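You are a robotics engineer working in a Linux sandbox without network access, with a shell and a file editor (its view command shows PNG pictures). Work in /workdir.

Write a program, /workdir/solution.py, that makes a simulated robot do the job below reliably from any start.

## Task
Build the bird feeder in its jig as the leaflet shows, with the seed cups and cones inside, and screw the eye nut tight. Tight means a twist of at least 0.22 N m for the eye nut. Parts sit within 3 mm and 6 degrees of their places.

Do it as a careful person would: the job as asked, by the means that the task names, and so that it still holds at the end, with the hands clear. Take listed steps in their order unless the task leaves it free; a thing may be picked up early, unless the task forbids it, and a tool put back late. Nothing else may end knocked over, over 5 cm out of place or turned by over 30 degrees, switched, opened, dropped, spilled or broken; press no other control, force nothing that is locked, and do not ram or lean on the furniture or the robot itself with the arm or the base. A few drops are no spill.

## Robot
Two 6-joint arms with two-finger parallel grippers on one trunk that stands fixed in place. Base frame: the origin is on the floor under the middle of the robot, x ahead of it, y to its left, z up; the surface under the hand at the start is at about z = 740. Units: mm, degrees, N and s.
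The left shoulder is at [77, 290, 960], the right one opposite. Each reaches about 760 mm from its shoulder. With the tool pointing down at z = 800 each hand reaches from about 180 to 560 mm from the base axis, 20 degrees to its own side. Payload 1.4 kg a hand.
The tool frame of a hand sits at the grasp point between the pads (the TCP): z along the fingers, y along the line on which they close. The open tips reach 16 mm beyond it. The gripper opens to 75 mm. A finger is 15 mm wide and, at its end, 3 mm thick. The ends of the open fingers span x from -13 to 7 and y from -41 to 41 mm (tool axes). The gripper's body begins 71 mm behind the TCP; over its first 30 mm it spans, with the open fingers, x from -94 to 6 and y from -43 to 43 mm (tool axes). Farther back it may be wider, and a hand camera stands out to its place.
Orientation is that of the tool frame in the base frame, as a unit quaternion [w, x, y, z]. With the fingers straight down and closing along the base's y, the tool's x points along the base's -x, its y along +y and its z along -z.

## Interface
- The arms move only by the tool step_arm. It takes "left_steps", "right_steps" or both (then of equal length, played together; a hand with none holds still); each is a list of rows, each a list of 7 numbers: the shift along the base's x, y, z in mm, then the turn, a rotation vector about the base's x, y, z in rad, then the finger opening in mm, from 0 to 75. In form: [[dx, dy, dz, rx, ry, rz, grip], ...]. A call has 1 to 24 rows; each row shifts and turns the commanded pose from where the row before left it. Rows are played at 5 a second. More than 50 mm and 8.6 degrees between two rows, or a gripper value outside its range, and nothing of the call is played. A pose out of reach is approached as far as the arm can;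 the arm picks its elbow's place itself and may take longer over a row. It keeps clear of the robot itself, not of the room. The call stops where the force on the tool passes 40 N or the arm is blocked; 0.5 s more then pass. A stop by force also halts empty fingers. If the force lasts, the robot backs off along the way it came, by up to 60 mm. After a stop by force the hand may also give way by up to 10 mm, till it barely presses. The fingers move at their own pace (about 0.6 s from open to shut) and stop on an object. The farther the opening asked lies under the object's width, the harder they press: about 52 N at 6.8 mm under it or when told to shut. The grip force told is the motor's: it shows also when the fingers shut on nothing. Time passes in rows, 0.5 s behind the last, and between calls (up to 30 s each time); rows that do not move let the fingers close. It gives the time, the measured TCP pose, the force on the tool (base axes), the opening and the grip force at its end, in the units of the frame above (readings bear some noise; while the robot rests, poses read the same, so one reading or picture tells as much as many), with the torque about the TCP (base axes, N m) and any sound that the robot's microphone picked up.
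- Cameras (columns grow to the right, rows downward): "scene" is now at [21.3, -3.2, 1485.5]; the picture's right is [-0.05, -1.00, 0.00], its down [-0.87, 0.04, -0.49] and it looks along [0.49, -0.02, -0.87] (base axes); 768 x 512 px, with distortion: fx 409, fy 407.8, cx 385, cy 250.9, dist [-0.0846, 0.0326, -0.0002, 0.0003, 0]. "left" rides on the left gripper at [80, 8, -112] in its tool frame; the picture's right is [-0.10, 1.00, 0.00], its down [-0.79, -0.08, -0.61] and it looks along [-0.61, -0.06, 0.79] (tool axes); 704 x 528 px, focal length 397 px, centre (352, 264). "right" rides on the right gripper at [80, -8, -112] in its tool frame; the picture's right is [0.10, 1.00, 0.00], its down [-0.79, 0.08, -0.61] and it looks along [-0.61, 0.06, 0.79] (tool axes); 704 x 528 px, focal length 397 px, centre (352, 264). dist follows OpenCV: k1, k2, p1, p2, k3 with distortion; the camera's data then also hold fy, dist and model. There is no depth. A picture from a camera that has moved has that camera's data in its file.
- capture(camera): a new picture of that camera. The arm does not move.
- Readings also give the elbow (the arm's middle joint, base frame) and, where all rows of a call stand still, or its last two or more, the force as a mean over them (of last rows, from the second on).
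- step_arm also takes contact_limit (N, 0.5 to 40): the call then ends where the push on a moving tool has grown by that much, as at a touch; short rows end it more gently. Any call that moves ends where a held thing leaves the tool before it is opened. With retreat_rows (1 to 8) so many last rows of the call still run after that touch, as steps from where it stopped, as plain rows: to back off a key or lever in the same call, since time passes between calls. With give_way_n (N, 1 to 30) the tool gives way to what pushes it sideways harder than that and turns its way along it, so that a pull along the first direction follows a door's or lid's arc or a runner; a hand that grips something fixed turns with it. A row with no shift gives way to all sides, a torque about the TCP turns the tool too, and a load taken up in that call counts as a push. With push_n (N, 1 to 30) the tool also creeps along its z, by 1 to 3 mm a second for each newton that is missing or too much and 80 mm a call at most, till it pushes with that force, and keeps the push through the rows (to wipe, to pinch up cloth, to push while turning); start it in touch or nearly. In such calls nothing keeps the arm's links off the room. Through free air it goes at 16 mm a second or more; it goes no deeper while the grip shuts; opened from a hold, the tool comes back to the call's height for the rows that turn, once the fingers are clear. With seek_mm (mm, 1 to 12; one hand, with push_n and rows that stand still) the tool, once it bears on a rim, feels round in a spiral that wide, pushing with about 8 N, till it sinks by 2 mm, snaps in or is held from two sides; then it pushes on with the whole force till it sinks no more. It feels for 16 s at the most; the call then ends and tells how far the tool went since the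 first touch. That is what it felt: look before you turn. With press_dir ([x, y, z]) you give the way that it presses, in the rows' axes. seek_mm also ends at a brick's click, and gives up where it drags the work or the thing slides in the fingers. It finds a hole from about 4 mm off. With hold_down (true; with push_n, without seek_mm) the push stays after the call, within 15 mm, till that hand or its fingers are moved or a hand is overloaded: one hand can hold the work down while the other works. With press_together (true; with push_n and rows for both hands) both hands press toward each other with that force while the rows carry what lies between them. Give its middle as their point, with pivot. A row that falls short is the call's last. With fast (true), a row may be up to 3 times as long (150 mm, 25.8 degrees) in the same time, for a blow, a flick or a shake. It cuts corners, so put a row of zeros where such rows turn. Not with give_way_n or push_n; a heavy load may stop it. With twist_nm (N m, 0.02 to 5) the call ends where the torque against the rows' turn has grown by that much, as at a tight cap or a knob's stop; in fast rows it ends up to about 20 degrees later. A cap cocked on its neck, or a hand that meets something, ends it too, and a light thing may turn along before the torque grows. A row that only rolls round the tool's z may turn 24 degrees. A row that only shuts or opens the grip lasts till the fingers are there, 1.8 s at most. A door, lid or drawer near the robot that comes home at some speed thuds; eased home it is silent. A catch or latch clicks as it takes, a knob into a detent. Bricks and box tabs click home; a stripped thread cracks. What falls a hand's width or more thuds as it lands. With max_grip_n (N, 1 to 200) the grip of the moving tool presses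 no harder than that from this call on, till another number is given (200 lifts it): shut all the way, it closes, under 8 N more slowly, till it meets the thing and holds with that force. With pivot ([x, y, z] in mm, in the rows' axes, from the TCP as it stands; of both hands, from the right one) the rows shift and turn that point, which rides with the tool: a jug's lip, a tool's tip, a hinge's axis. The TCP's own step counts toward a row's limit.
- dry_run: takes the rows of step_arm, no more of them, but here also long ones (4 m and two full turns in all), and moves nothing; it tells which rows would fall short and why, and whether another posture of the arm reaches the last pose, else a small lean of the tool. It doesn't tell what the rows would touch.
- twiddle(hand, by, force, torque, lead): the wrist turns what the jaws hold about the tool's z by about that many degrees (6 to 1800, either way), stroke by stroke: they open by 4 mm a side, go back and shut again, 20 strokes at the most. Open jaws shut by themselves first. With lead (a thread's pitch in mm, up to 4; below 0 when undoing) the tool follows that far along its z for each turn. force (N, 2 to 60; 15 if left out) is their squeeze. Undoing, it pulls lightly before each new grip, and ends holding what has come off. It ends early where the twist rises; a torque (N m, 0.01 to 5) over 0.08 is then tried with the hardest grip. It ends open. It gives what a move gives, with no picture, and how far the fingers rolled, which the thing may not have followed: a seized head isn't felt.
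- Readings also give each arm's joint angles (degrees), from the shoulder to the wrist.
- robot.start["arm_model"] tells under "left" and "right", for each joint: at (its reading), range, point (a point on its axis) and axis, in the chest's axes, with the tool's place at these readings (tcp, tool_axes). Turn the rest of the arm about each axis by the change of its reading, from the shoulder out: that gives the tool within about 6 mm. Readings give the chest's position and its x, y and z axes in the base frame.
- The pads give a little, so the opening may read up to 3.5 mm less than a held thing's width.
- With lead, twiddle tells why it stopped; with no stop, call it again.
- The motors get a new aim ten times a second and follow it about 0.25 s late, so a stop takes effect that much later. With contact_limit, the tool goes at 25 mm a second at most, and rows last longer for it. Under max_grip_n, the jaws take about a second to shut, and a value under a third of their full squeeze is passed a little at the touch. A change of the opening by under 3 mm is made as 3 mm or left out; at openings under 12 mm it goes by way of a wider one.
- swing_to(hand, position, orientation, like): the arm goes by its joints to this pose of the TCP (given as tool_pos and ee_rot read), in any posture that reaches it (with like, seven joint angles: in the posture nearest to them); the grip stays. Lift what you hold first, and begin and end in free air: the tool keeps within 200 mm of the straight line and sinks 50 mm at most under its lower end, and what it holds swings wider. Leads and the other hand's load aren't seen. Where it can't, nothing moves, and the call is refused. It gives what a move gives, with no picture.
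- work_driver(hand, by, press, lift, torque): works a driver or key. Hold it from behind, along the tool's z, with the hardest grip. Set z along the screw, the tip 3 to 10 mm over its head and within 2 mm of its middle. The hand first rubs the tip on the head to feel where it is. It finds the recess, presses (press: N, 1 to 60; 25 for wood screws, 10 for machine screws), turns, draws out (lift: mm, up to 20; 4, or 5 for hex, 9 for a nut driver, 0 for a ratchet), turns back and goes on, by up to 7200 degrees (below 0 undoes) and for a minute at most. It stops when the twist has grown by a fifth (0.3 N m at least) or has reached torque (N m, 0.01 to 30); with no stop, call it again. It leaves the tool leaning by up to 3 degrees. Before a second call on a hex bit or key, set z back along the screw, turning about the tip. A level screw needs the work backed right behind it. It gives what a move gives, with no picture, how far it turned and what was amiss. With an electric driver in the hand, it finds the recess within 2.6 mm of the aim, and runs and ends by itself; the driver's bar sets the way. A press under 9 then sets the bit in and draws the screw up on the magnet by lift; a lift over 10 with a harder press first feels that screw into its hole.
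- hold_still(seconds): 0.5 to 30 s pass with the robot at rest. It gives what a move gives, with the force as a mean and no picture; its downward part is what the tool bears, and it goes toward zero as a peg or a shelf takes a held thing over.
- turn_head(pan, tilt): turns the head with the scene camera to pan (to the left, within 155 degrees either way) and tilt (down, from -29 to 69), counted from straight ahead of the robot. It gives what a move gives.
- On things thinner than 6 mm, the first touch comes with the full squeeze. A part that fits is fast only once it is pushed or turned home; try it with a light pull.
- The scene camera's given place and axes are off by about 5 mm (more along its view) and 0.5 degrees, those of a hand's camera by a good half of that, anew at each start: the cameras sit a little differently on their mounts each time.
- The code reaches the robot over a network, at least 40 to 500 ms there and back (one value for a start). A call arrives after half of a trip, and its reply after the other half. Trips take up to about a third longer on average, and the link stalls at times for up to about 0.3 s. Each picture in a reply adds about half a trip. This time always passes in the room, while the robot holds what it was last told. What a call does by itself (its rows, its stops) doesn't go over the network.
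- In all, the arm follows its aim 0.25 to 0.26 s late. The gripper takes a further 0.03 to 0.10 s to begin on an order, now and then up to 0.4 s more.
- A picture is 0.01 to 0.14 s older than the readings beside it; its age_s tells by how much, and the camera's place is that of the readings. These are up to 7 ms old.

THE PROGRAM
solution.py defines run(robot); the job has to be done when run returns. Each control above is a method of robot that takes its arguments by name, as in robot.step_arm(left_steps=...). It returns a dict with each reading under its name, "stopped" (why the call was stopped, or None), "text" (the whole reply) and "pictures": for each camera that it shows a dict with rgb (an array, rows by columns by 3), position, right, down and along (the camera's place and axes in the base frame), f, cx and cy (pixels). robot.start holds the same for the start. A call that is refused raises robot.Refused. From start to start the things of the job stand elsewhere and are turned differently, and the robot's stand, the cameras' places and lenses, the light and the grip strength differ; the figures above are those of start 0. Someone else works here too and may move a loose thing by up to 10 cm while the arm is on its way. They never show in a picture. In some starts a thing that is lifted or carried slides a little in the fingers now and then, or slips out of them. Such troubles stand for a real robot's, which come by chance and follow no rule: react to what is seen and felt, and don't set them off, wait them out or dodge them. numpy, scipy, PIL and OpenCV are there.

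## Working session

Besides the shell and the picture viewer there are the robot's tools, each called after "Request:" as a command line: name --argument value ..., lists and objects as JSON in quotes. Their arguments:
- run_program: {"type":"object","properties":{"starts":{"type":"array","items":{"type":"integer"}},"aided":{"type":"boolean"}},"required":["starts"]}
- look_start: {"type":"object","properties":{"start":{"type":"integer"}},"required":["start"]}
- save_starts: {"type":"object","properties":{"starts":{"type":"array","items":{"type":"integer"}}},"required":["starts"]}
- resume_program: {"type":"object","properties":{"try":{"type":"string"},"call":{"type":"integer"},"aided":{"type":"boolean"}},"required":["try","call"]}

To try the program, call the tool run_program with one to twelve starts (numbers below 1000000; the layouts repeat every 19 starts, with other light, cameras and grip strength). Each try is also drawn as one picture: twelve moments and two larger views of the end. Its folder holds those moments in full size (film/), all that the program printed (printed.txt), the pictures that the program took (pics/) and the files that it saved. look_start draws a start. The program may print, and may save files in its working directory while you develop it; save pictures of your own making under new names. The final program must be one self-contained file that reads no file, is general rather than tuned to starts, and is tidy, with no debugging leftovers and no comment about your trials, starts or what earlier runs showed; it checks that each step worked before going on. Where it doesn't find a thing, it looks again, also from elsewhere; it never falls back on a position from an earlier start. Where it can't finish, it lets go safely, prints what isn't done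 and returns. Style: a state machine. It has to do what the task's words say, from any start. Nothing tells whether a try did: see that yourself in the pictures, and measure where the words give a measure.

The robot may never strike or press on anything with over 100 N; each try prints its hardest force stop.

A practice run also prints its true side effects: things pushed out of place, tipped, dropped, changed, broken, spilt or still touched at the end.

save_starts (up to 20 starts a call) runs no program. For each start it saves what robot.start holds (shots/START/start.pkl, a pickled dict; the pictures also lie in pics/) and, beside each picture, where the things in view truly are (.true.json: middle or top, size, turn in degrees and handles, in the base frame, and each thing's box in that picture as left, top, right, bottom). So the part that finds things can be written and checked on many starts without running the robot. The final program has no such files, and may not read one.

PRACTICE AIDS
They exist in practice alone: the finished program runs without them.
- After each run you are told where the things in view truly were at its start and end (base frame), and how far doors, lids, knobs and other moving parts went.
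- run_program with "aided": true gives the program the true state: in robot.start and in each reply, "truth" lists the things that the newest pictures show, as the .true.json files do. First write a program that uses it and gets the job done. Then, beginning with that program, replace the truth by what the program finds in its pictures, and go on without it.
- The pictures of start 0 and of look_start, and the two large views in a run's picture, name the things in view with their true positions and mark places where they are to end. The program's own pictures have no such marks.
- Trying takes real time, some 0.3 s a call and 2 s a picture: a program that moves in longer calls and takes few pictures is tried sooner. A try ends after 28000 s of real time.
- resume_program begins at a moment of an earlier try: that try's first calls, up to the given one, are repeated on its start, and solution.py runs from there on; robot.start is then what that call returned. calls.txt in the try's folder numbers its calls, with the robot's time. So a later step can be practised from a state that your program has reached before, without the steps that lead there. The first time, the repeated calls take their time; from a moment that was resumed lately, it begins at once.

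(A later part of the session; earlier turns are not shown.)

View /workdir/pics/z.png

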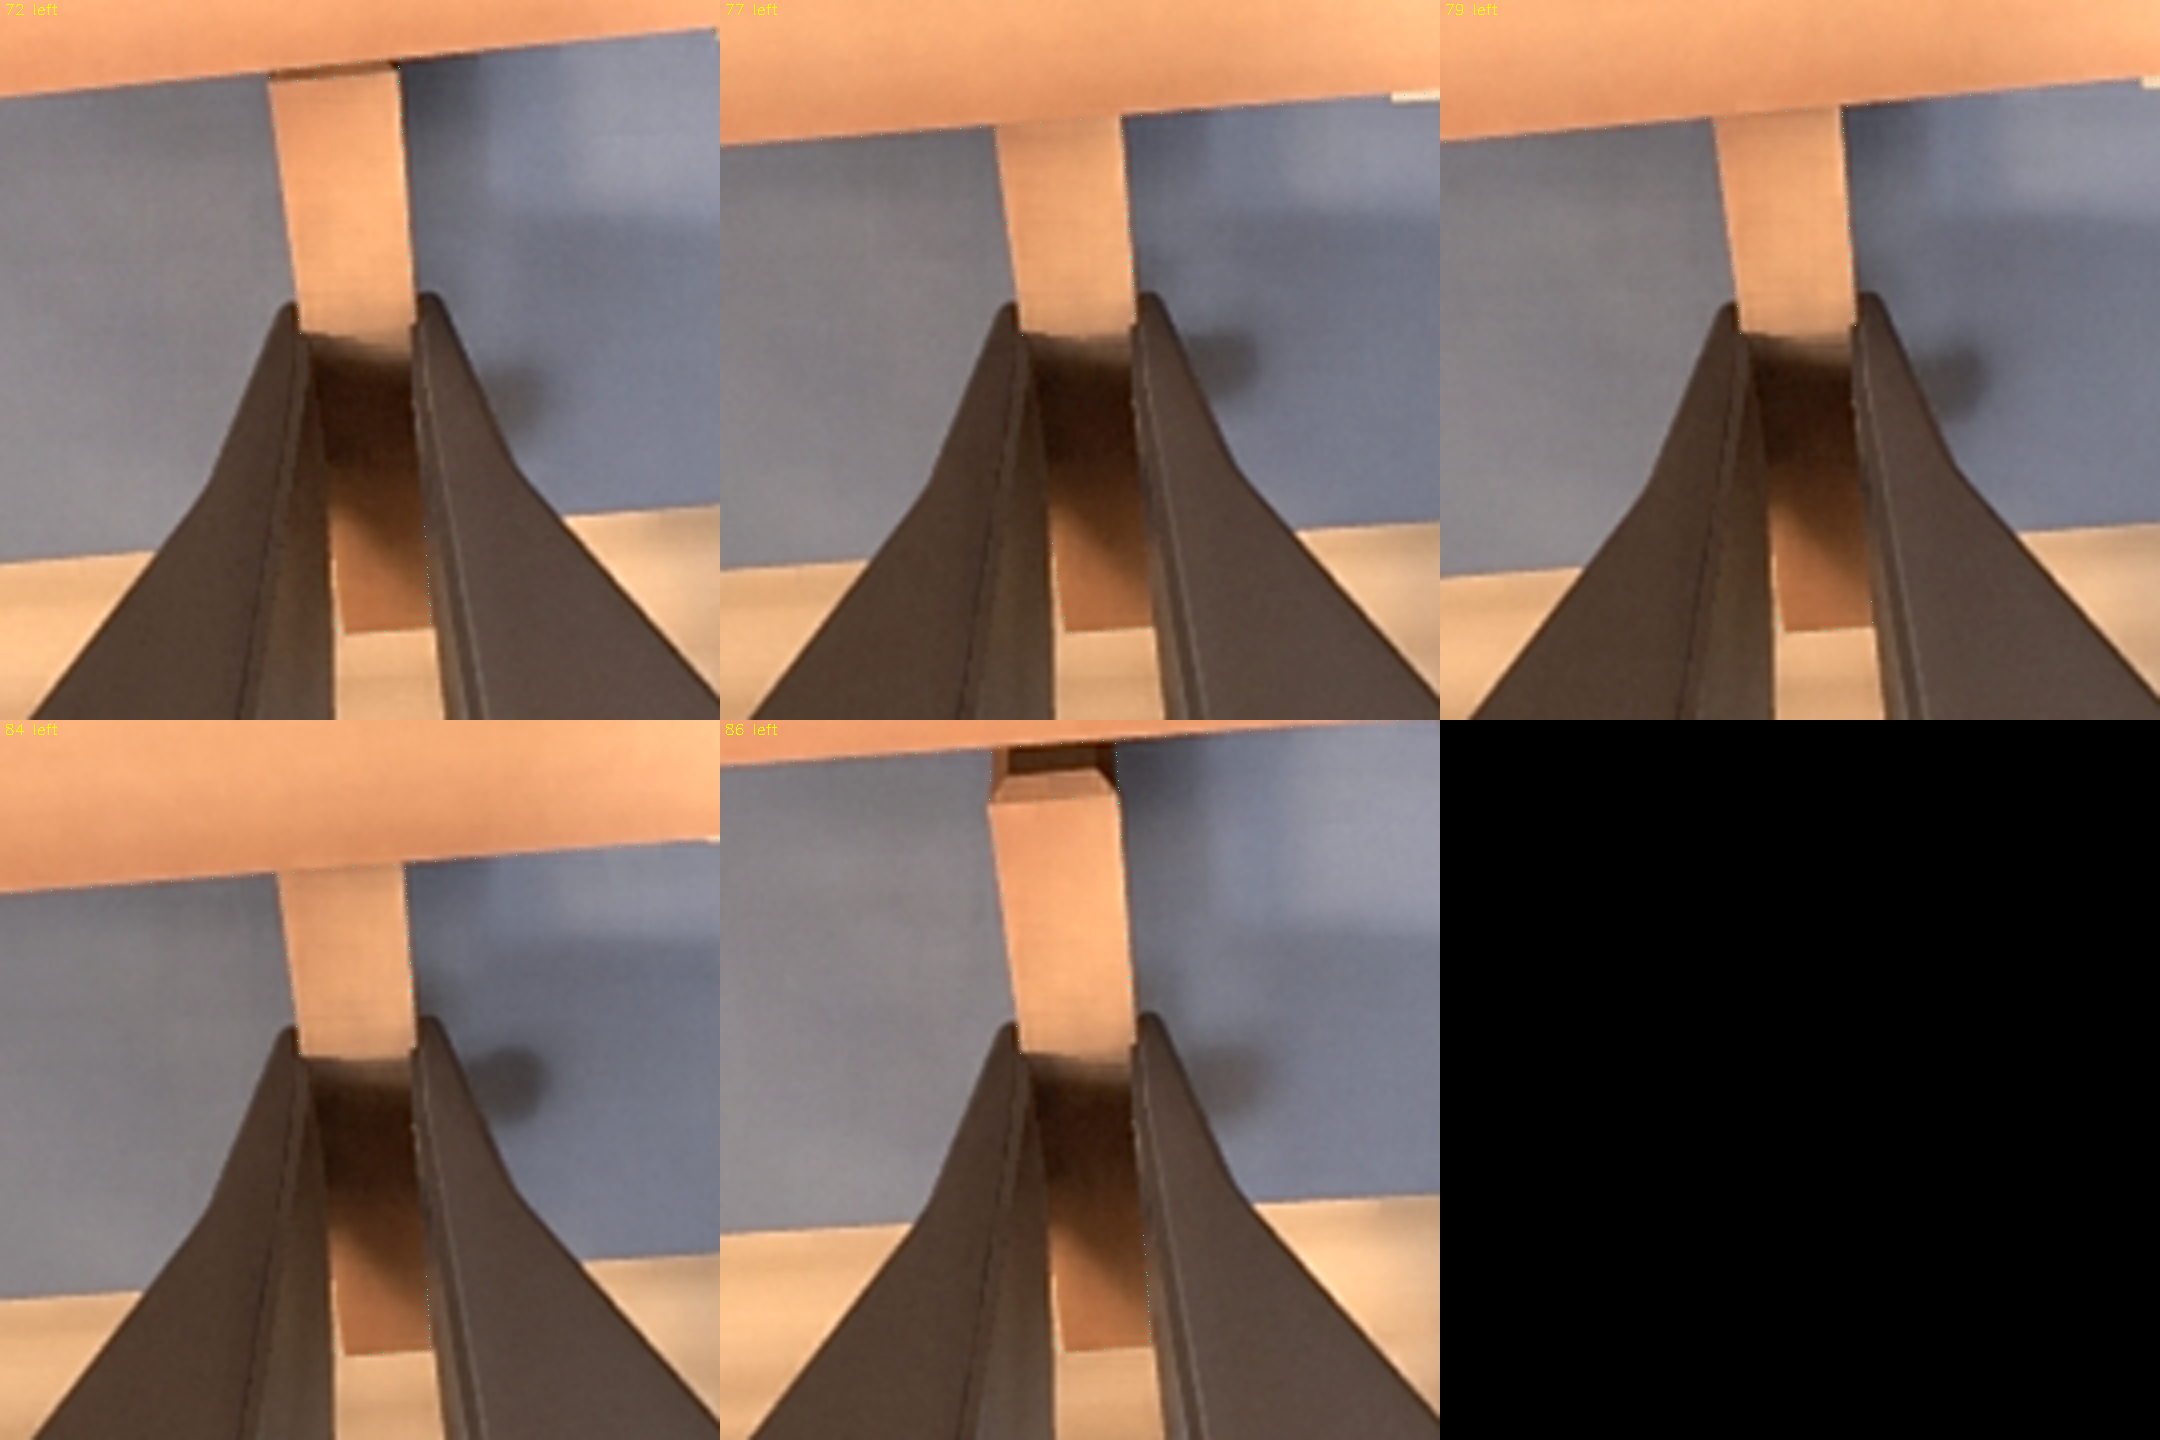

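```bash
cd /workdir; wc -l src/*.py; cat src/a_head.py src/c_arm.py src/e_drive.py
```

```text
    97 src/a_head.py
   169 src/b_shapes.py
   122 src/c_arm.py
   187 src/d_kit.py
   167 src/e_drive.py
   243 src/f_vision.py
   276 src/g_find.py
   249 src/g_world.py
   374 src/h_plan.py
   377 src/i_hands.py
   307 src/j_build.py
  2568 total
"""Builds the bird feeder in its jig, step by step as the leaflet shows."""
import copy
import heapq
import itertools
from dataclasses import dataclass
from functools import cached_property, lru_cache

import cv2
import numpy as np
from scipy.sparse.csgraph import dijkstra
from scipy.spatial import ConvexHull, cKDTree
from scipy.spatial.transform import Rotation

HANDS = ("left", "right")
X, Y, Z = np.eye(3)
RNG = np.random.default_rng(1)
SPHERE = Rotation.random(120, random_state=1).apply(Z)


# ---------------------------------------------------------------- poses (4 x 4, mm)

def unit(v):
    return v / np.maximum(np.linalg.norm(v, axis=-1, keepdims=True), 1e-9)


def rotation(vector):
    return cv2.Rodrigues(np.asarray(vector, float))[0]


def rotation_vector(matrix):
    return Rotation.from_matrix(matrix).as_rotvec()


def frame(position=(0, 0, 0), axes=None):
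    pose = np.eye(4)
    pose[:3, 3] = position
    if axes is not None:
        pose[:3, :3] = axes
    return pose


def shift(x=0.0, y=0.0, z=0.0):
    return frame((x, y, z))


def turn(axis, degrees):
    return frame(axes=rotation(axis * np.radians(degrees)))


def inverse(pose):
    return frame(-pose[:3, :3].T @ pose[:3, 3], pose[:3, :3].T)


def apply(pose, points):
    return points @ pose[:3, :3].T + pose[:3, 3]


def moved(pose, offset):
    return frame(pose[:3, 3] + offset, pose[:3, :3])


def nudged(pose, twist):
    """The pose shifted by twist[:3] and turned by twist[3:] about its own origin (base axes)."""
    return frame(pose[:3, 3] + twist[:3], rotation(twist[3:]) @ pose[:3, :3])


def twist_between(start, end):
    return np.r_[end[:3, 3] - start[:3, 3], rotation_vector(end[:3, :3] @ start[:3, :3].T)]


def gap(a, b):
    """Distance (mm) and angle (degrees) between two poses."""
    twist = twist_between(a, b)
    return np.linalg.norm(twist[:3]), np.degrees(np.linalg.norm(twist[3:]))


def unspun(pose, like):
    """The pose, turned about its own z to be nearest to another."""
    relative = pose[:3, :3].T @ like[:3, :3]
    return pose @ turn(Z, np.degrees(np.arctan2(relative[1, 0] - relative[0, 1], relative[0, 0] + relative[1, 1])))


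def spread(mm, degrees):
    """Covariance of a twist."""
    return np.diag(np.r_[np.ones(3) * mm, np.radians(np.ones(3) * degrees)] ** 2)


def skew(v):
    return np.array([[0, -v[2], v[1]], [v[2], 0, -v[0]], [-v[1], v[0], 0]])


def lever(offset):
    """Maps a twist about one point to the same motion about a point that far off."""
    matrix = np.eye(6)
    matrix[:3, 3:] = -skew(offset)
    return matrix



# ---------------------------------------------------------------- the arms' geometry

UPPER_ARM, FOREARM, FOREARM_BEND, WRIST_LINK = 264.0, 252.24, 13.76, 74.0
TCP_FROM_WRIST = np.array([44.0, 0.0, 166.3])
LOWEST = np.array([-140.0, -80.0, 23.0, -85.0, 8.0, -114.0])
HIGHEST = np.array([165.0, 110.0, 165.0, 85.0, 172.0, 114.0])
SIDE = {"left": -1, "right": 1}
AJAR, EMPTY = 14, 1.5


def arm_base(hand):
    return np.array([60.0, -300.0 * SIDE[hand], 960.1])


def joint_frames(hand, q):
    """The frame behind each joint, and last that of the tool."""
    side = SIDE[hand]
    steps = (frame(arm_base(hand)) @ turn(Z, side * q[0]),
             shift(20) @ turn(Y, q[1]),
             shift(z=UPPER_ARM) @ turn(Y, q[2] - FOREARM_BEND),
             shift(z=FOREARM) @ turn(Y, q[3] + FOREARM_BEND),
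             shift(z=WRIST_LINK) @ turn(X, side * (q[4] - 90)),
             turn(Z, side * q[5]),
             frame(TCP_FROM_WRIST))
    return np.array(list(itertools.accumulate(steps, np.matmul)))


def tool_pose(hand, q):
    return joint_frames(hand, q)[-1]


def jacobian(hand, q):
    """The tool's twist for one degree of each joint."""
    frames = joint_frames(hand, q)
    axes = frames[range(6), :3, (2, 1, 1, 1, 0, 2)] * np.array([SIDE[hand], 1, 1, 1, SIDE[hand], SIDE[hand]])[:, None]
    return np.vstack([np.cross(axes, frames[6, :3, 3] - frames[:6, :3, 3]).T, axes.T]) * np.pi / 180


def joints_for(hand, poses):
    """The joint angles that give these tool poses; beyond its reach the elbow's angle runs out of range."""
    side, axes = SIDE[hand], poses[..., :3, :3]
    wrist = poses[..., :3, 3] - axes @ TCP_FROM_WRIST - arm_base(hand)
    yaw = np.arctan2(wrist[..., 1], wrist[..., 0])
    cos, sin = np.cos(yaw)[..., None], np.sin(yaw)[..., None]
    ahead, across = cos * axes[..., 0, :] + sin * axes[..., 1, :], cos * axes[..., 1, :] - sin * axes[..., 0, :]
    pitch = np.arctan2(ahead[..., 2], axes[..., 2, 2]) % (2 * np.pi)
    out = np.hypot(wrist[..., 0], wrist[..., 1]) - 20 - WRIST_LINK * np.sin(pitch)
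    up = wrist[..., 2] - WRIST_LINK * np.cos(pitch)
    fold = (out ** 2 + up ** 2 - UPPER_ARM ** 2 - FOREARM ** 2) / (2 * UPPER_ARM * FOREARM)
    elbow = np.arccos(fold.clip(-1, 1))
    shoulder = np.arctan2(out, up) - np.arctan2(FOREARM * np.sin(elbow), UPPER_ARM + FOREARM * np.cos(elbow))
    q = np.degrees(np.stack([side * yaw, shoulder, elbow, pitch - shoulder - elbow,
                             -side * np.arcsin(across[..., 2].clip(-1, 1)),
                             side * np.arctan2(across[..., 0], across[..., 1])], -1))
    q[..., 2] -= 100 * np.maximum(fold - 1, 0)
    return q + (0, 0, FOREARM_BEND, -FOREARM_BEND, 90, 0)


def slack(q):
    """Degrees to the nearest joint limit; those of the wrist count for less as two of its axes come into line."""
    spare = np.minimum(q - LOWEST, HIGHEST - q)
    spare[..., 3::2] = np.minimum(spare[..., 3::2], spare[..., 3::2] * abs(np.sin(np.radians(q[..., 4:5]))))
    return spare.min(-1)


def within_limits(hand, q):
    """The posture within the joints' limits that brings the tool nearest to where this one would."""
    low, high, weights = LOWEST - 1.8, HIGHEST + 1.8, np.repeat((1, 90), 3)
    nearest = q.clip(low, high)
    for _ in range(4 * (nearest != q).any()):
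        rows = jacobian(hand, nearest) * weights[:, None] * ((low < nearest) & (nearest < high))
        error = twist_between(tool_pose(hand, nearest), tool_pose(hand, q)) * weights
        nearest = (nearest + np.linalg.solve(rows.T @ rows + 0.1 * np.eye(6), rows.T @ error)).clip(low, high)
    return nearest


def read_pose(reply, hand):
    return frame(reply[hand + "_tool_pos"], Rotation.from_quat(np.roll(reply[hand + "_ee_rot"], -1)).as_matrix())


def picture_pose(picture):
    axes = Rotation.from_matrix(np.array([picture[k] for k in ("right", "down", "along")]).T).as_matrix()
    return frame(picture["position"], axes)


FINGER = ((16.1, -2.7, 5.1, 0.1, 2.6), (14.1, -6.0, 5.6, 0, 3.0), (-2.1, -20.9, 5.7, 0.2, 5.8), (-11.9, -30.0, 5.8, 0.9, 7.6),
          (-26.0, -42.2, 5.8, 1.7, 13.4), (-34.5, -52.9, 5.9, 2.8, 19.5), (-44.2, -66.6, 5.9, 4.6, 28.6))


def finger(sign, opening):
    """The pieces of one finger, from its cross-sections: z, back, front, inner face, outer face."""
    return [Convex([(x, sign * (opening / 2 + y), z) for z, back, front, *faces in pair for x in (back, front) for y in faces])
            for pair in zip(FINGER, FINGER[1:])]


PALM = [box((-97, 9), both(48), (-104, -68)), box((-94, 6), both(45), (-68, -56)), rod(32, (-200, -104), shift(-44), 10)]
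HAND_CAMERA = [box((-20, 80), both(14), (-129, -114)),
               Convex(apply(shift(80, 0, -112) @ turn(Y, -38), box(both(14), both(23), (-24, 2)).corners))]


@lru_cache(None)
def gripper(opening, camera=True):
    ends = [box(xs, sign * (opening / 2 + np.array(ys)), zs) for sign in (-1, 1)
            for xs, ys, zs in (((-9.5, 6), (0, 3), (4, 16)), ((-91, 6), (4.6, 30), (-56, -44)))]
    return Shape(*finger(-1, opening), *finger(1, opening), *ends, *PALM, *HAND_CAMERA * camera, spacing=3)


BALLS = ([(1, (0, 0, z), 45) for z in (90, 150, 210)] + [(2, (0, 0, 0), 60)]
         + [(2, (-58 * (1 - k), 0, 14 + 238 * k), 44) for k in np.linspace(0, 1, 7)]
         + [(3, (0, 0, 50), 42), (3, (-55, 0, WRIST_LINK), 42), (4, (0, 0, 0), 40)])
BALL_LINKS, BALL_PLACES, BALL_RADII = (np.array(column) for column in zip(*BALLS))
ROBOT_STAND, ROUND_STAND = (
    Shape(box((-70, 166 + pad), both(425 + pad), (760, 860 + pad / 2)), rod(45 + pad, (860, 1560), shift(-40)),
          *[rod(50 + pad, (860, 1010), shift(*arm_base(hand)[:2])) for hand in HANDS]) for pad in (0, 14))


def ball_centres(hand, q):
    """The middles of the balls that stand for the arm's links."""
    frames = joint_frames(hand, q)[BALL_LINKS]
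    return np.einsum("nij,nj->ni", frames[:, :3, :3], BALL_PLACES) + frames[:, :3, 3]


# ---------------------------------------------------------------- driving the arms

DEAD_BAND = np.array([0.14, 0.27, 0.32, 0.58, 0.52, 0.52])
STIFFNESS = np.array([6, 7.5, 7, 0.25, 0.2, 0.17])
QUIVER = DEAD_BAND * np.array([[1, 1, -1, 1, 1, 1], [-1, 1, -1, 1, -1, -1], [-1, -1, 1, -1, -1, -1], [1, -1, 1, -1, 1, 1]])


class Trouble(Exception):
    """A move could not be made, or did not end as it should."""


def nominal_mount(hand):
    """The hand's camera in the tool frame."""
    place = np.array([80.0, -8.0 * SIDE[hand], -112.0])
    along = unit(np.array([0, 0, -9.0]) - place)
    right = unit(np.cross(along, Z))
    return frame(place, np.array([right, np.cross(along, right), along]).T)


class Arm:
    """One arm: its readings, and a Kalman filter for how far it truly stands from them.

    The filter holds the joints' offsets, their drift with posture, a shift of the arm's base and a twist of the tool.
    """

    DRIFT = np.array([0.12, 0.15, 0.2, 0.3, 0.3, 0.25])

    def __init__(self, hand, reply):
        self.hand, self.mount = hand, nominal_mount(hand)
        self.state = np.zeros(21)
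        self.cov = np.diag(np.r_[1, 1, 1.2, 2.2, 2.5, 2.2, self.DRIFT, 8, 8, 1, 1, 1, 1, np.radians([0.3] * 3)] ** 2)
        self.q = self.aim = joints_for(hand, read_pose(reply, hand))
        self.told_mount = inverse(read_pose(reply, hand)) @ picture_pose(reply["pictures"][hand])
        self.grip = 75.0
        self.read(reply)

    def read(self, reply):
        self.width = reply[self.hand + "_grip_width"]
        self.force, self.moment = np.array(reply[self.hand + "_wrist_force"]), np.array(reply[self.hand + "_moment"])
        self.stands_at(read_pose(reply, self.hand))

    def stands_at(self, reading):
        q = joints_for(self.hand, reading)
        kept = np.exp(-(abs(q - self.q).clip(0, 1) * 0.2 + np.linalg.norm(q - self.q) / 60))
        fade = np.r_[np.ones(6), kept, np.ones(9)]
        self.state *= fade
        self.cov *= np.outer(fade, fade)
        self.cov[6:12, 6:12] += np.diag((1 - kept ** 2) * self.DRIFT ** 2)
        self.q = q

    @property
    def offsets(self):
        return self.state[:6] + self.state[6:12]

    def pose_at(self, q):
        return moved(tool_pose(self.hand, q + self.offsets), self.state[12:15]) @ nudged(np.eye(4), self.state[15:])

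    @property
    def pose(self):
        return self.pose_at(self.q)

    def joints(self, poses):
        """The readings at which the tool truly has these poses."""
        bare = shift(*-self.state[12:15]) @ poses @ inverse(nudged(np.eye(4), self.state[15:]))
        return joints_for(self.hand, bare) - self.offsets

    def strain(self, point, force):
        """How far the joints' aims must lie beyond them for this force (N) to act at the point."""
        rows = lever(point - self.pose[:3, 3]) @ jacobian(self.hand, self.q)
        return force @ rows[:3] * 0.18 / np.pi / STIFFNESS

    def camera(self):
        """The camera's pose, its covariance, and how it depends on the filter's state."""
        tool, joints = self.pose, jacobian(self.hand, self.q + self.offsets)
        camera = tool @ self.mount
        rows = lever(camera[:3, 3] - tool[:3, 3]) @ np.hstack([joints, joints, np.eye(6, 3), np.kron(np.eye(2), tool[:3, :3])])
        return camera, rows @ self.cov @ rows.T + spread(0.12, 0.03), rows

    def learn(self, pose, cov):
        """Takes in where a picture has shown the camera to be."""
        camera, before, rows = self.camera()
        gain = self.cov @ rows.T @ np.linalg.inv(before)
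        self.state += gain @ twist_between(camera, pose)
        self.cov -= gain @ (before - cov) @ gain.T


class Drive:
    """Sends the arms along paths of joint angles, and makes up for what the joints' friction holds back."""

    def __init__(self, robot):
        self.robot = robot
        self.arms = [Arm(hand, robot.start) for hand in HANDS]

    def other(self, arm):
        return self.arms[1 - self.arms.index(arm)]

    def step(self, arm, twists, **options):
        rows = [[*map(float, twist), float(arm.grip)] for twist in twists]
        reply = self.robot.step_arm(**{arm.hand + "_steps": rows}, **options)
        for each in self.arms:
            each.read(reply)
        return reply

    def play(self, arm, aims, **options):
        """Gives the joints these aims, one a row."""
        aims = [within_limits(arm.hand, q) for q in aims]
        commands = [tool_pose(arm.hand, q) for q in (arm.aim, *aims)]
        twists = []
        for twist in map(twist_between, commands, commands[1:]):
            count = int(max(np.linalg.norm(twist[:3]) / 49, np.degrees(np.linalg.norm(twist[3:])) / 8.5)) + 1
            twists += [twist / count] * count
        for first in range(0, len(twists), 24):
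            reply = self.step(arm, twists[first:first + 24], **options)
            if reply["stopped"] or "out of reach" in reply["text"]:
                arm.aim = arm.q
                raise Trouble(reply["stopped"] or "a pose was out of reach")
        arm.aim = aims[-1]

    def follow(self, arm, path, **options):
        """Plays a path of postures through free air, leading each joint by its dead band."""
        postures = np.vstack([arm.q, *path, path[-1]])
        leads = [arm.aim - arm.q]
        for change in np.diff(postures, axis=0):
            leads.append(np.where(abs(change) > 0.02, np.sign(change) * DEAD_BAND, leads[-1].clip(-DEAD_BAND, DEAD_BAND)))
        self.play(arm, (postures + leads)[1:], **options)

    def sweep(self, arm, postures, pace=38.0):
        """Goes through the postures, on straight lines of the joints, with a gentle start and end."""
        corners = np.vstack([arm.q, *postures])
        fine = np.vstack([np.linspace(a, b, 40)[1:] for a, b in zip(corners, corners[1:])])
        tools = [tool_pose(arm.hand, q) for q in np.vstack([arm.q, fine])]
        spent = np.cumsum([max(mm / pace, degrees / 6.5, 1e-6) for mm, degrees in map(gap, tools, tools[1:])])
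        count = int(spent[-1]) + 4
        speed = np.minimum(np.minimum(np.arange(1, count + 1), np.arange(count, 0, -1)) / 3, 1)
        times = np.cumsum(speed) / speed.sum() * spent[-1]
        self.follow(arm, np.array([np.interp(times, np.r_[0, spent], np.r_[first, column])
                                   for first, column in zip(arm.q, fine.T)]).T)

    def line(self, arm, *goals, pace=5.0, **options):
        """Moves the tool through the goals on straight lines, by at most pace mm a row."""
        poses = []
        for start, goal in zip((arm.pose, *goals), goals):
            twist, (mm, degrees) = twist_between(start, goal), gap(start, goal)
            count = int(max(mm, 2 * degrees) / pace) + 1
            poses += [nudged(start, twist * (k + 1) / count) for k in range(count)]
        self.follow(arm, arm.joints(np.array(poses)), **options)

    def glide(self, arm, goal, rows=2, strain=0.0, **options):
        """Moves the aims to the goal while they quiver less and less, so that friction holds no joint back."""
        end = arm.joints(goal) + strain
        sizes = np.r_[np.linspace(1.5, 1.2, rows + 2), 1.1, 1.0, 0.9, 0.8, 0.7, 0.5, 0, 0]
        shares = np.minimum(np.arange(1, len(sizes) + 1) / rows, 1)[:, None]
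        self.play(arm, arm.aim + shares * (end - arm.aim) + sizes[:, None] * np.resize(QUIVER, (len(sizes), 6)), **options)

    def settle(self, arm, goal, rows=2):
        """Glides to a goal in free air, after which the joints stand at their aims."""
        self.glide(arm, goal, rows)
        arm.aim = (arm.q + arm.aim) / 2

    def relax(self, arm):
        self.play(arm, [arm.q] * 2)

    def set_grip(self, arm, opening, **options):
        arm.grip = float(np.clip(opening, 0, 75))
        self.step(arm, np.zeros((1, 6)), **options)
```

```bash
cd /workdir; cat src/i_hands.py
```

```text
# ---------------------------------------------------------------- the hands' moves

def axes_along(way):
    first = unit(np.cross(Y, way))
    return np.array([first, np.cross(way, first), way]).T


class Hands:
    """Moves that keep clear of what the world holds."""

    def __init__(self, drive, world):
        self.drive, self.world = drive, world
        self.exits = {arm: [] for arm in drive.arms}

    def held(self, arm):
        return next((part for part in self.world.parts if part.holder is arm), None)

    def load(self, arm):
        part = self.held(arm)
        return part and (part.shape, part.in_hand)

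    def try_go(self, arm, pose):
        room, load = self.world.room(arm), self.load(arm)
        postures = room.clearance(arm, pose, arm.width, load) >= 2 and route(room, arm, arm.joints(pose), arm.width, load)
        if postures:
            self.drive.sweep(arm, postures)
        return bool(postures)

    def park(self, arm):
        poses = [frame((280, -450 * SIDE[arm.hand], height), np.diag([-1.0, 1.0, -1.0])) for height in (1010, 1060)]
        return any(gap(arm.pose, pose)[0] < 20 or self.try_go(arm, pose) for pose in poses)

    def go(self, arm, pose, *coming):
        """Brings the tool to the pose; the other arm makes room for that and for the poses that are to come."""
        other = self.drive.other(arm)
        crowded = Room([], (), arm_skin(other, other.pose, other.width))
        if min(crowded.clearance(arm, goal, 75, self.load(arm)) for goal in (pose, *coming)) < FREE or not self.try_go(arm, pose):
            self.park(other)
            if not self.try_go(arm, pose):
                raise Trouble("no way was found for the arm")

    def watch(self, arm, points, side, ignore=(), coming=(), **span):
        """Puts the hand where its camera sees most of the points, best along the side; returns whether it is there."""
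        target = points.mean(0)
        poses = np.vstack([viewpoints(arm, target, **span), arm.pose[None]])
        cameras, q = poses @ arm.mount, arm.joints(poses)
        sight = target - cameras[:, :3, 3]
        bound = (1.5 * (1 - abs(unit(sight) @ side)) ** 2 + np.linalg.norm(sight, axis=1) / 200 + np.exp(-slack(q) / 8)
                 + np.linalg.norm(q - arm.q, axis=1) / 300 + RNG.random(len(q)) * 0.1)
        bound[-1] -= 0.4
        room = self.world.room(arm, coming=coming)
        hiders = [body for body in self.world.bodies()[:-2] if body not in ignore]
        other = self.drive.other(arm)
        hiders.append(Body(gripper(round(other.width)), coming[-1] if coming else other.pose))
        costs = np.full(len(poses), np.inf)
        for k in np.argsort(bound):
            if bound[k] > costs.min() or np.isfinite(costs).sum() > 60:
                break
            if room.clearance(arm, poses[k], arm.width) >= FREE:
                local = apply(inverse(cameras[k]), points)
                seen = in_sight(cameras[k, :3, 3], points, hiders + [Body(gripper(round(arm.width), False), poses[k])])
                seen &= (abs(local[:, :2]) < local[:, 2:] * (0.85, 0.63)).all(1)
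                costs[k] = bound[k] - 2 * np.log(seen.mean() + 1e-3)
        return any(k == len(poses) - 1 or self.try_go(arm, poses[k]) for k in np.argsort(costs)[:3] if costs[k] < 9)

    def see(self, arms, part):
        if part.holder and part.holder.width < EMPTY:
            raise Trouble(f"the {part.kind.name} has slipped out")
        if not self.world.look(arms, part):
            raise Trouble(f"the {part.kind.name} is not seen where it should be")

    def leave(self, arm):
        """Goes back out of a tight place the way that was noted for it."""
        while self.exits[arm]:
            self.drive.line(arm, *self.exits[arm], pace=7)
            self.exits[arm] = []

    def grasp(self, part, hold):
        """Brings the open fingers round the part and shuts them; returns False if it lies too far off for this hold."""
        drive, arm, giver = self.drive, hold.arm, part.holder
        grasp = hold.grasp if giver else inverse(part.pose) @ hold.pose
        back, eyes = twist_between(hold.pose, hold.empty_out), [arm, giver] if giver else [arm]
        if not giver:
            self.go(arm, hold.empty_out, hold.pose)
            part.cov = part.cov + (spread(1, 0.5) if part.traced else resting_doubt(part.kind, part.pose))
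        elif not self.try_go(arm, hold.empty_out):
            raise Trouble("no way was found for the second hand")
        drive.set_grip(arm, hold.opening)
        self.see(eyes, part)
        goal = part.pose @ grasp
        mm, degrees = gap(goal, hold.pose)
        if mm > 3 or degrees > 3:
            room = self.world.room(None, [part])
            if mm > 15 or degrees > 15 or min(room.clearance(arm, nudged(goal, back * k / 4), hold.opening) for k in range(5)) < 0:
                return False
        self.exits[arm] = [nudged(goal, back)]
        drive.line(arm, nudged(goal, back), nudged(goal, back * 6 / np.linalg.norm(back[:3])), contact_limit=15)
        self.see(eyes, part)
        drive.glide(arm, part.pose @ grasp, 4)
        drive.relax(arm)
        offset = lever(-inverse(grasp)[:3, 3]) @ twist_between(inverse(grasp), inverse(arm.pose) @ part.pose)
        drive.set_grip(arm, 0, max_grip_n=part.kind.squeeze)
        note("shut", offset * [1, 1, 1, 57, 57, 57], arm.width, hold.width, arm.force)
        if not max(hold.width - 5, EMPTY) < arm.width < hold.width + 3:
            drive.set_grip(arm, hold.opening)
            raise Trouble(f"the fingers missed the {part.kind.name}")
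        part.holder, part.width, part.traced = arm, arm.width, False
        part.in_hand = nudged(np.eye(4), offset * (1, 0, 1, 0, 1, 0)) @ inverse(grasp)
        part.play = lever(part.in_hand[:3, 3]) @ spread((2, 0.5, 2), (1.2, 3, 1.2)) @ lever(part.in_hand[:3, 3]).T
        self.exits[arm] = []
        return True

    def lift(self, part, hold):
        arm = part.holder
        self.exits[arm] = [nudged(arm.pose, twist_between(hold.pose, hold.corner)), hold.outside(arm.pose, True)]
        part.travel, part.way = 0.0, -Z
        self.leave(arm)
        self.see([arm], part)

    def let_go(self, part, hold):
        """Opens the fingers round a part that rests or is held by the other hand, and draws the hand back."""
        arm = hold.arm
        self.drive.relax(arm)
        self.world.refresh()
        if part.holder is arm:
            part.holder, part.cov = None, spread(1.5, 1.5)
        self.exits[arm] = [hold.outside(arm.pose, False)]
        self.drive.set_grip(arm, hold.opening)
        self.leave(arm)

    def hand_over(self, part, giver, taker):
        self.go(giver.arm, giver.pose)
        if self.grasp(part, taker):
            self.let_go(part, giver)
            self.see([taker.arm, giver.arm], part)
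        idle = self.drive.other(part.holder)
        self.drive.set_grip(idle, AJAR)
        self.park(idle)

    def bring(self, part, hold, way):
        """Carries a held part to just before its place; returns the arms whose cameras see it there."""
        arm, other = hold.arm, self.drive.other(hold.arm)
        self.go(arm, hold.loaded_out, hold.pose)
        before = hold.corner @ part.in_hand
        side = unit(np.cross(way, (arm.pose @ arm.mount)[:3, 3] - before[:3, 3]))
        watched = self.watch(other, apply(before, part.shape.skin[::5]), side, [part], (hold.pose, hold.corner))
        return [arm, other] if watched else [arm]

    def set_down(self, part, hold):
        arm = hold.arm
        self.go(arm, hold.loaded_out, hold.pose)
        self.exits[arm] = [arm.pose]
        for height in (12, 4):
            self.world.look([arm], part)
            self.drive.line(arm, moved(hold.part, height * Z) @ inverse(part.in_hand), contact_limit=15)
        self.drive.glide(arm, moved(hold.part, -2 * Z) @ inverse(part.in_hand), 5)
        self.let_go(part, hold)
        part.cov = resting_doubt(part.kind, part.pose)
        self.see([arm], part)
        self.drive.set_grip(arm, AJAR)


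class Fitting:
    """Leads a part into its seat, and measures how far it is from home."""

    def __init__(self, hands, part, seat, hold, eyes):
        self.hands, self.drive, self.world = hands, hands.drive, hands.world
        self.part, self.seat, self.hold, self.eyes, self.arm = part, seat, hold, eyes, hold.arm
        self.way = self.world.kit[:3, :3] @ seat.way
        self.home = moved(hold.part, self.way * hold.stop)
        self.nose = apply(self.world.kit @ seat.pose, np.array(seat.nose, float))
        self.feet = self.nose + np.outer(SIGNS, (self.world.kit @ seat.pose)[:3, 0]) * seat.reach

    def tool(self, short, offset=np.zeros(6)):
        """The tool's pose with the part that far short of home, and off by a twist about its nose."""
        pose = nudged(self.home, lever(self.home[:3, 3] - self.nose) @ offset)
        return moved(pose, -self.way * short) @ inverse(self.part.in_hand)

    def errors(self):
        """For the two feet, how far they are from home: across the way twice, and along it."""
        self.world.refresh()
        return (apply(self.part.pose @ inverse(self.home), self.feet) - self.feet) @ axes_along(self.way)

    def short(self):
        return -self.errors()[:, 2].min()

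    def aside(self, size):
        """A random twist that moves the feet across the way by about so many mm."""
        draw = RNG.standard_normal(3) * size
        return np.r_[axes_along(self.way)[:, :2] @ draw[:2], self.way * draw[2] / max(1.5 * self.seat.reach, 50)]

    def enter(self, gate):
        """Gets the part past a gate; where it meets the rim instead, it is lifted and tried a little aside."""
        depth = max(gate - 5, self.hold.stop - 1)
        for attempt in range(14):
            offset = self.aside(min(0.25 * attempt, 1.4))
            if attempt:
                self.drive.settle(self.arm, self.tool(gate + 3), 3)
            self.hands.see(self.eyes, self.part)
            for _ in range(3):
                self.drive.settle(self.arm, self.tool(gate + 2.5, offset), int(abs(self.short() - gate - 2.5) / 3) + 2)
                self.tell("hover")
                if gap(self.arm.pose, self.tool(gate + 2.5, offset))[0] < 1.3:
                    break
            self.drive.glide(self.arm, self.tool(depth, offset), 8)
            self.tell("down ")
            if self.short() < gate - 1.5:
                self.hands.see(self.eyes, self.part)
                self.tell("seen ")
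                if self.short() < gate - 2.2:
                    return
        raise Trouble(f"the {self.part.kind.name} did not go in")

    def advance(self, goal, beyond=0.0):
        """Leads the part on till it is that far short of home; the less it moves, the more it is pushed and jiggled."""
        push = 0.0
        while push < 15 and self.short() > goal + 1.2:
            short = self.short()
            step = min(short - goal + beyond, 3 if push else 14)
            self.drive.glide(self.arm, self.tool(short - step, self.aside(push / 12)), int(step / 2) + 2,
                             self.arm.strain(self.nose - self.way * short, self.way * push))
            self.tell("push %.0f" % push)
            if short - self.short() < 0.5 * min(step, short - goal):
                push += 3 + push / 4
        if push:
            self.drive.glide(self.arm, self.tool(self.short()))

    def regrip(self):
        """Takes a part that is partly in farther back, so that the hand can push it the rest of the way."""
        arm, part = self.arm, self.part
        self.drive.relax(arm)
        self.drive.set_grip(arm, self.hold.opening)
        self.drive.settle(arm, moved(arm.pose, -self.way * self.short()), 4)
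        self.drive.set_grip(arm, 0)
        part.in_hand = inverse(arm.pose) @ part.pose
        self.hands.see(self.eyes, part)

    def run(self):
        arm, seat, stop = self.arm, self.seat, self.hold.stop
        before = self.tool(seat.travel + 5 + 0.03 * seat.reach)
        self.hands.exits[arm] = [before, arm.pose]
        self.drive.line(arm, before, contact_limit=15)
        for gate in seat.gates:
            if gate < seat.travel:
                self.advance(gate + 4)
            if gate > stop and self.short() > gate - 2.2:
                self.enter(gate)
        if stop and abs(self.way[2]) < 0.5:
            self.advance(stop)
            self.regrip()
            stop = 0
        self.advance(stop, 0.0 if stop else 1.5)

    def seated(self):
        """Whether the part, once it is let go, is seen in its seat; it is then noted there."""
        part, place = self.part, self.world.kit @ self.seat.pose
        self.home = min((place @ twin for twin in part.kind.twins), key=lambda pose: gap(pose, part.pose)[1])
        if part.kind.round or part.kind is NUT:
            self.home = unspun(self.home, part.pose)
        self.tell("END  ")
        middles = [apply(pose, part.shape.centre) for pose in (part.pose, self.home)]
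        if self.short() > 2.4 or np.linalg.norm(middles[0] - middles[1]) > 3.2 or gap(part.pose, self.home)[1] > 6:
            return False
        part.seat, part.pose, part.traced = self.seat, self.home, part.kind is not CONE
        return True


class Screwing:
    """Turns the eye nut down the rod in strokes: the leaning hand swings round the rod, lets go and swings back.

    TIGHT is the twist to be read at the wrist; it allows for the joints' friction.
    """

    OPENING, LIGHT_GRIP, TIGHT = 50, 15, 0.5

    def __init__(self, hands, nut):
        self.hands, self.drive, self.world, self.nut = hands, hands.drive, hands.world, nut
        self.arm, self.lean, self.first, self.last = self.plan()
        self.azimuth, self.strokes = (self.first + self.last) / 2, 0

    def height(self):
        return (inverse(self.world.kit) @ self.nut.pose)[2, 3]

    def spin(self):
        return np.degrees(np.arctan2(*(inverse(self.world.kit) @ self.nut.pose)[1::-1, 0]))

    def tool(self, lean, azimuth, height):
        return self.world.kit @ shift(z=height + EYE) @ turn(Z, azimuth) @ turn(Y, 180 - lean) @ shift(1, 0, -7.5)

    def plan(self):
        """The arm, its lean, and the azimuths between which it swings."""
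        room, azimuths, options = self.world.room(None, [self.nut]), np.arange(-140, 141, 10), []
        for arm, lean in itertools.product(self.drive.arms, range(20, 70, 5)):
            tools = np.array([[self.tool(lean, azimuth, height) for azimuth in azimuths] for height in (ROD_TOP, NUT_HOME)])
            costs = stretch(slack(arm.joints(tools)).min(0) - 4) + (lean / 45) ** 2
            costs += [cramp(room.clearance(arm, tool, self.OPENING) - 5) if cost < 9 else 0 for tool, cost in zip(tools[1], costs)]
            options += [(costs[k:k + count + 1].max() + 15 / count, arm, lean, azimuths[k + count], azimuths[k])
                        for count in (9, 18) for k in range(len(azimuths) - count)]
        cost, *choice = min(options, key=lambda option: option[0])
        if cost > 15:
            raise Trouble("no hand can turn the eye nut")
        return choice

    def see(self):
        """Looks at the nut; returns by how many degrees it is short of where the hand has turned it."""
        expected, self.nut.cov = self.spin(), spread(0.7, (1.5, 1.5, 7))
        self.hands.see([self.arm], self.nut)
        note("nut", (inverse(self.world.kit) @ self.nut.pose)[:3, 3], self.spin(), expected)
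        self.nut.pose = self.world.kit @ shift(z=self.height()) @ turn(Z, self.spin())
        return (self.spin() - expected + 90) % 180 - 90

    def swing(self, end, pace, sink=0.0, **options):
        """Swings the hand to an azimuth, by pace degrees a row."""
        count = int(abs(end - self.azimuth) / pace) + 3
        speed = np.minimum(np.minimum(np.arange(1, count + 1), np.arange(count, 0, -1)) / 3, 1)
        tools = [self.tool(self.lean, self.azimuth + share * (end - self.azimuth), self.height() - sink)
                 for share in np.cumsum(speed) / speed.sum()]
        try:
            self.drive.follow(self.arm, self.arm.joints(np.array(tools)), **options)
        finally:
            self.azimuth = end + np.degrees(twist_between(tools[-1], self.arm.pose)[5])
            self.hands.exits[self.arm] = [self.arm.pose @ shift(z=-35)]

    def approach(self):
        arm, goal = self.arm, self.tool(self.lean, self.azimuth, self.height())
        self.hands.park(self.drive.other(arm))
        out = self.world.room(arm).way_out(arm, goal, (-goal[:3, 2], -goal[:3, 2] * (1, 1, 0.3)), self.OPENING, None, 0)
        self.drive.set_grip(arm, self.OPENING)
        self.hands.go(arm, goal @ shift(z=-35) if out is None else out)
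        self.see()
        self.hands.exits[arm] = [arm.pose]
        self.drive.line(arm, self.tool(self.lean, self.azimuth, self.height()), contact_limit=15)

    def take_hold(self, squeeze):
        """Swings back till the pads meet the eye squarely, flat or across, and shuts them."""
        start = self.first + 8 - (self.first + 8 - self.spin()) % 90
        self.swing(start, 8)
        if self.strokes % 4 == 0 or squeeze > self.LIGHT_GRIP:
            self.drive.settle(self.arm, self.tool(self.lean, start, self.height()))
        self.drive.set_grip(self.arm, 0, max_grip_n=squeeze)
        self.strokes += 1
        note("shut", self.arm.width, self.arm.force, self.arm.moment * 100)
        if self.arm.width < EMPTY:
            raise Trouble("the fingers missed the eye nut")
        return start

    def let_go(self, start):
        """Opens the fingers after a stroke that began at this azimuth; returns how far the nut has stayed behind."""
        note("turned", self.azimuth - start, self.arm.width, self.arm.force, self.arm.moment * 100)
        self.nut.pose = self.nut.pose @ turn(Z, self.azimuth - start) @ shift(z=THREAD_PITCH * (self.azimuth - start) / 360)
        self.drive.relax(self.arm)
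        self.drive.set_grip(self.arm, self.OPENING)
        return self.see()

    def run_down(self):
        """One stroke with a grip too light to harm the thread; returns whether the nut still runs freely."""
        start = self.take_hold(self.LIGHT_GRIP)
        try:
            self.swing(self.last, 6, 0.6, twist_nm=0.2)
            free = self.arm.moment[2] < 0.22
        except Trouble:
            free = False
        return self.let_go(start) < 8 and free

    def tighten(self):
        """One stroke with the hardest grip, in steps too small to strip the thread; returns whether the nut is tight."""
        start = aim = self.take_hold(200)
        while self.arm.moment[2] < self.TIGHT and aim > self.last - 8:
            aim -= 0.7 + (self.TIGHT - self.arm.moment[2]) / STIFFNESS[3:].max()
            self.drive.follow(self.arm, [self.arm.joints(self.tool(self.lean, aim, self.height()))] * 2)
            self.azimuth = aim + np.degrees(twist_between(self.tool(self.lean, aim, self.height()), self.arm.pose)[5])
            note("tighten", aim, self.azimuth, self.arm.width, self.arm.force, self.arm.moment * 100)
        tight = self.arm.moment[2] >= self.TIGHT
        self.let_go(start)
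        return tight
```

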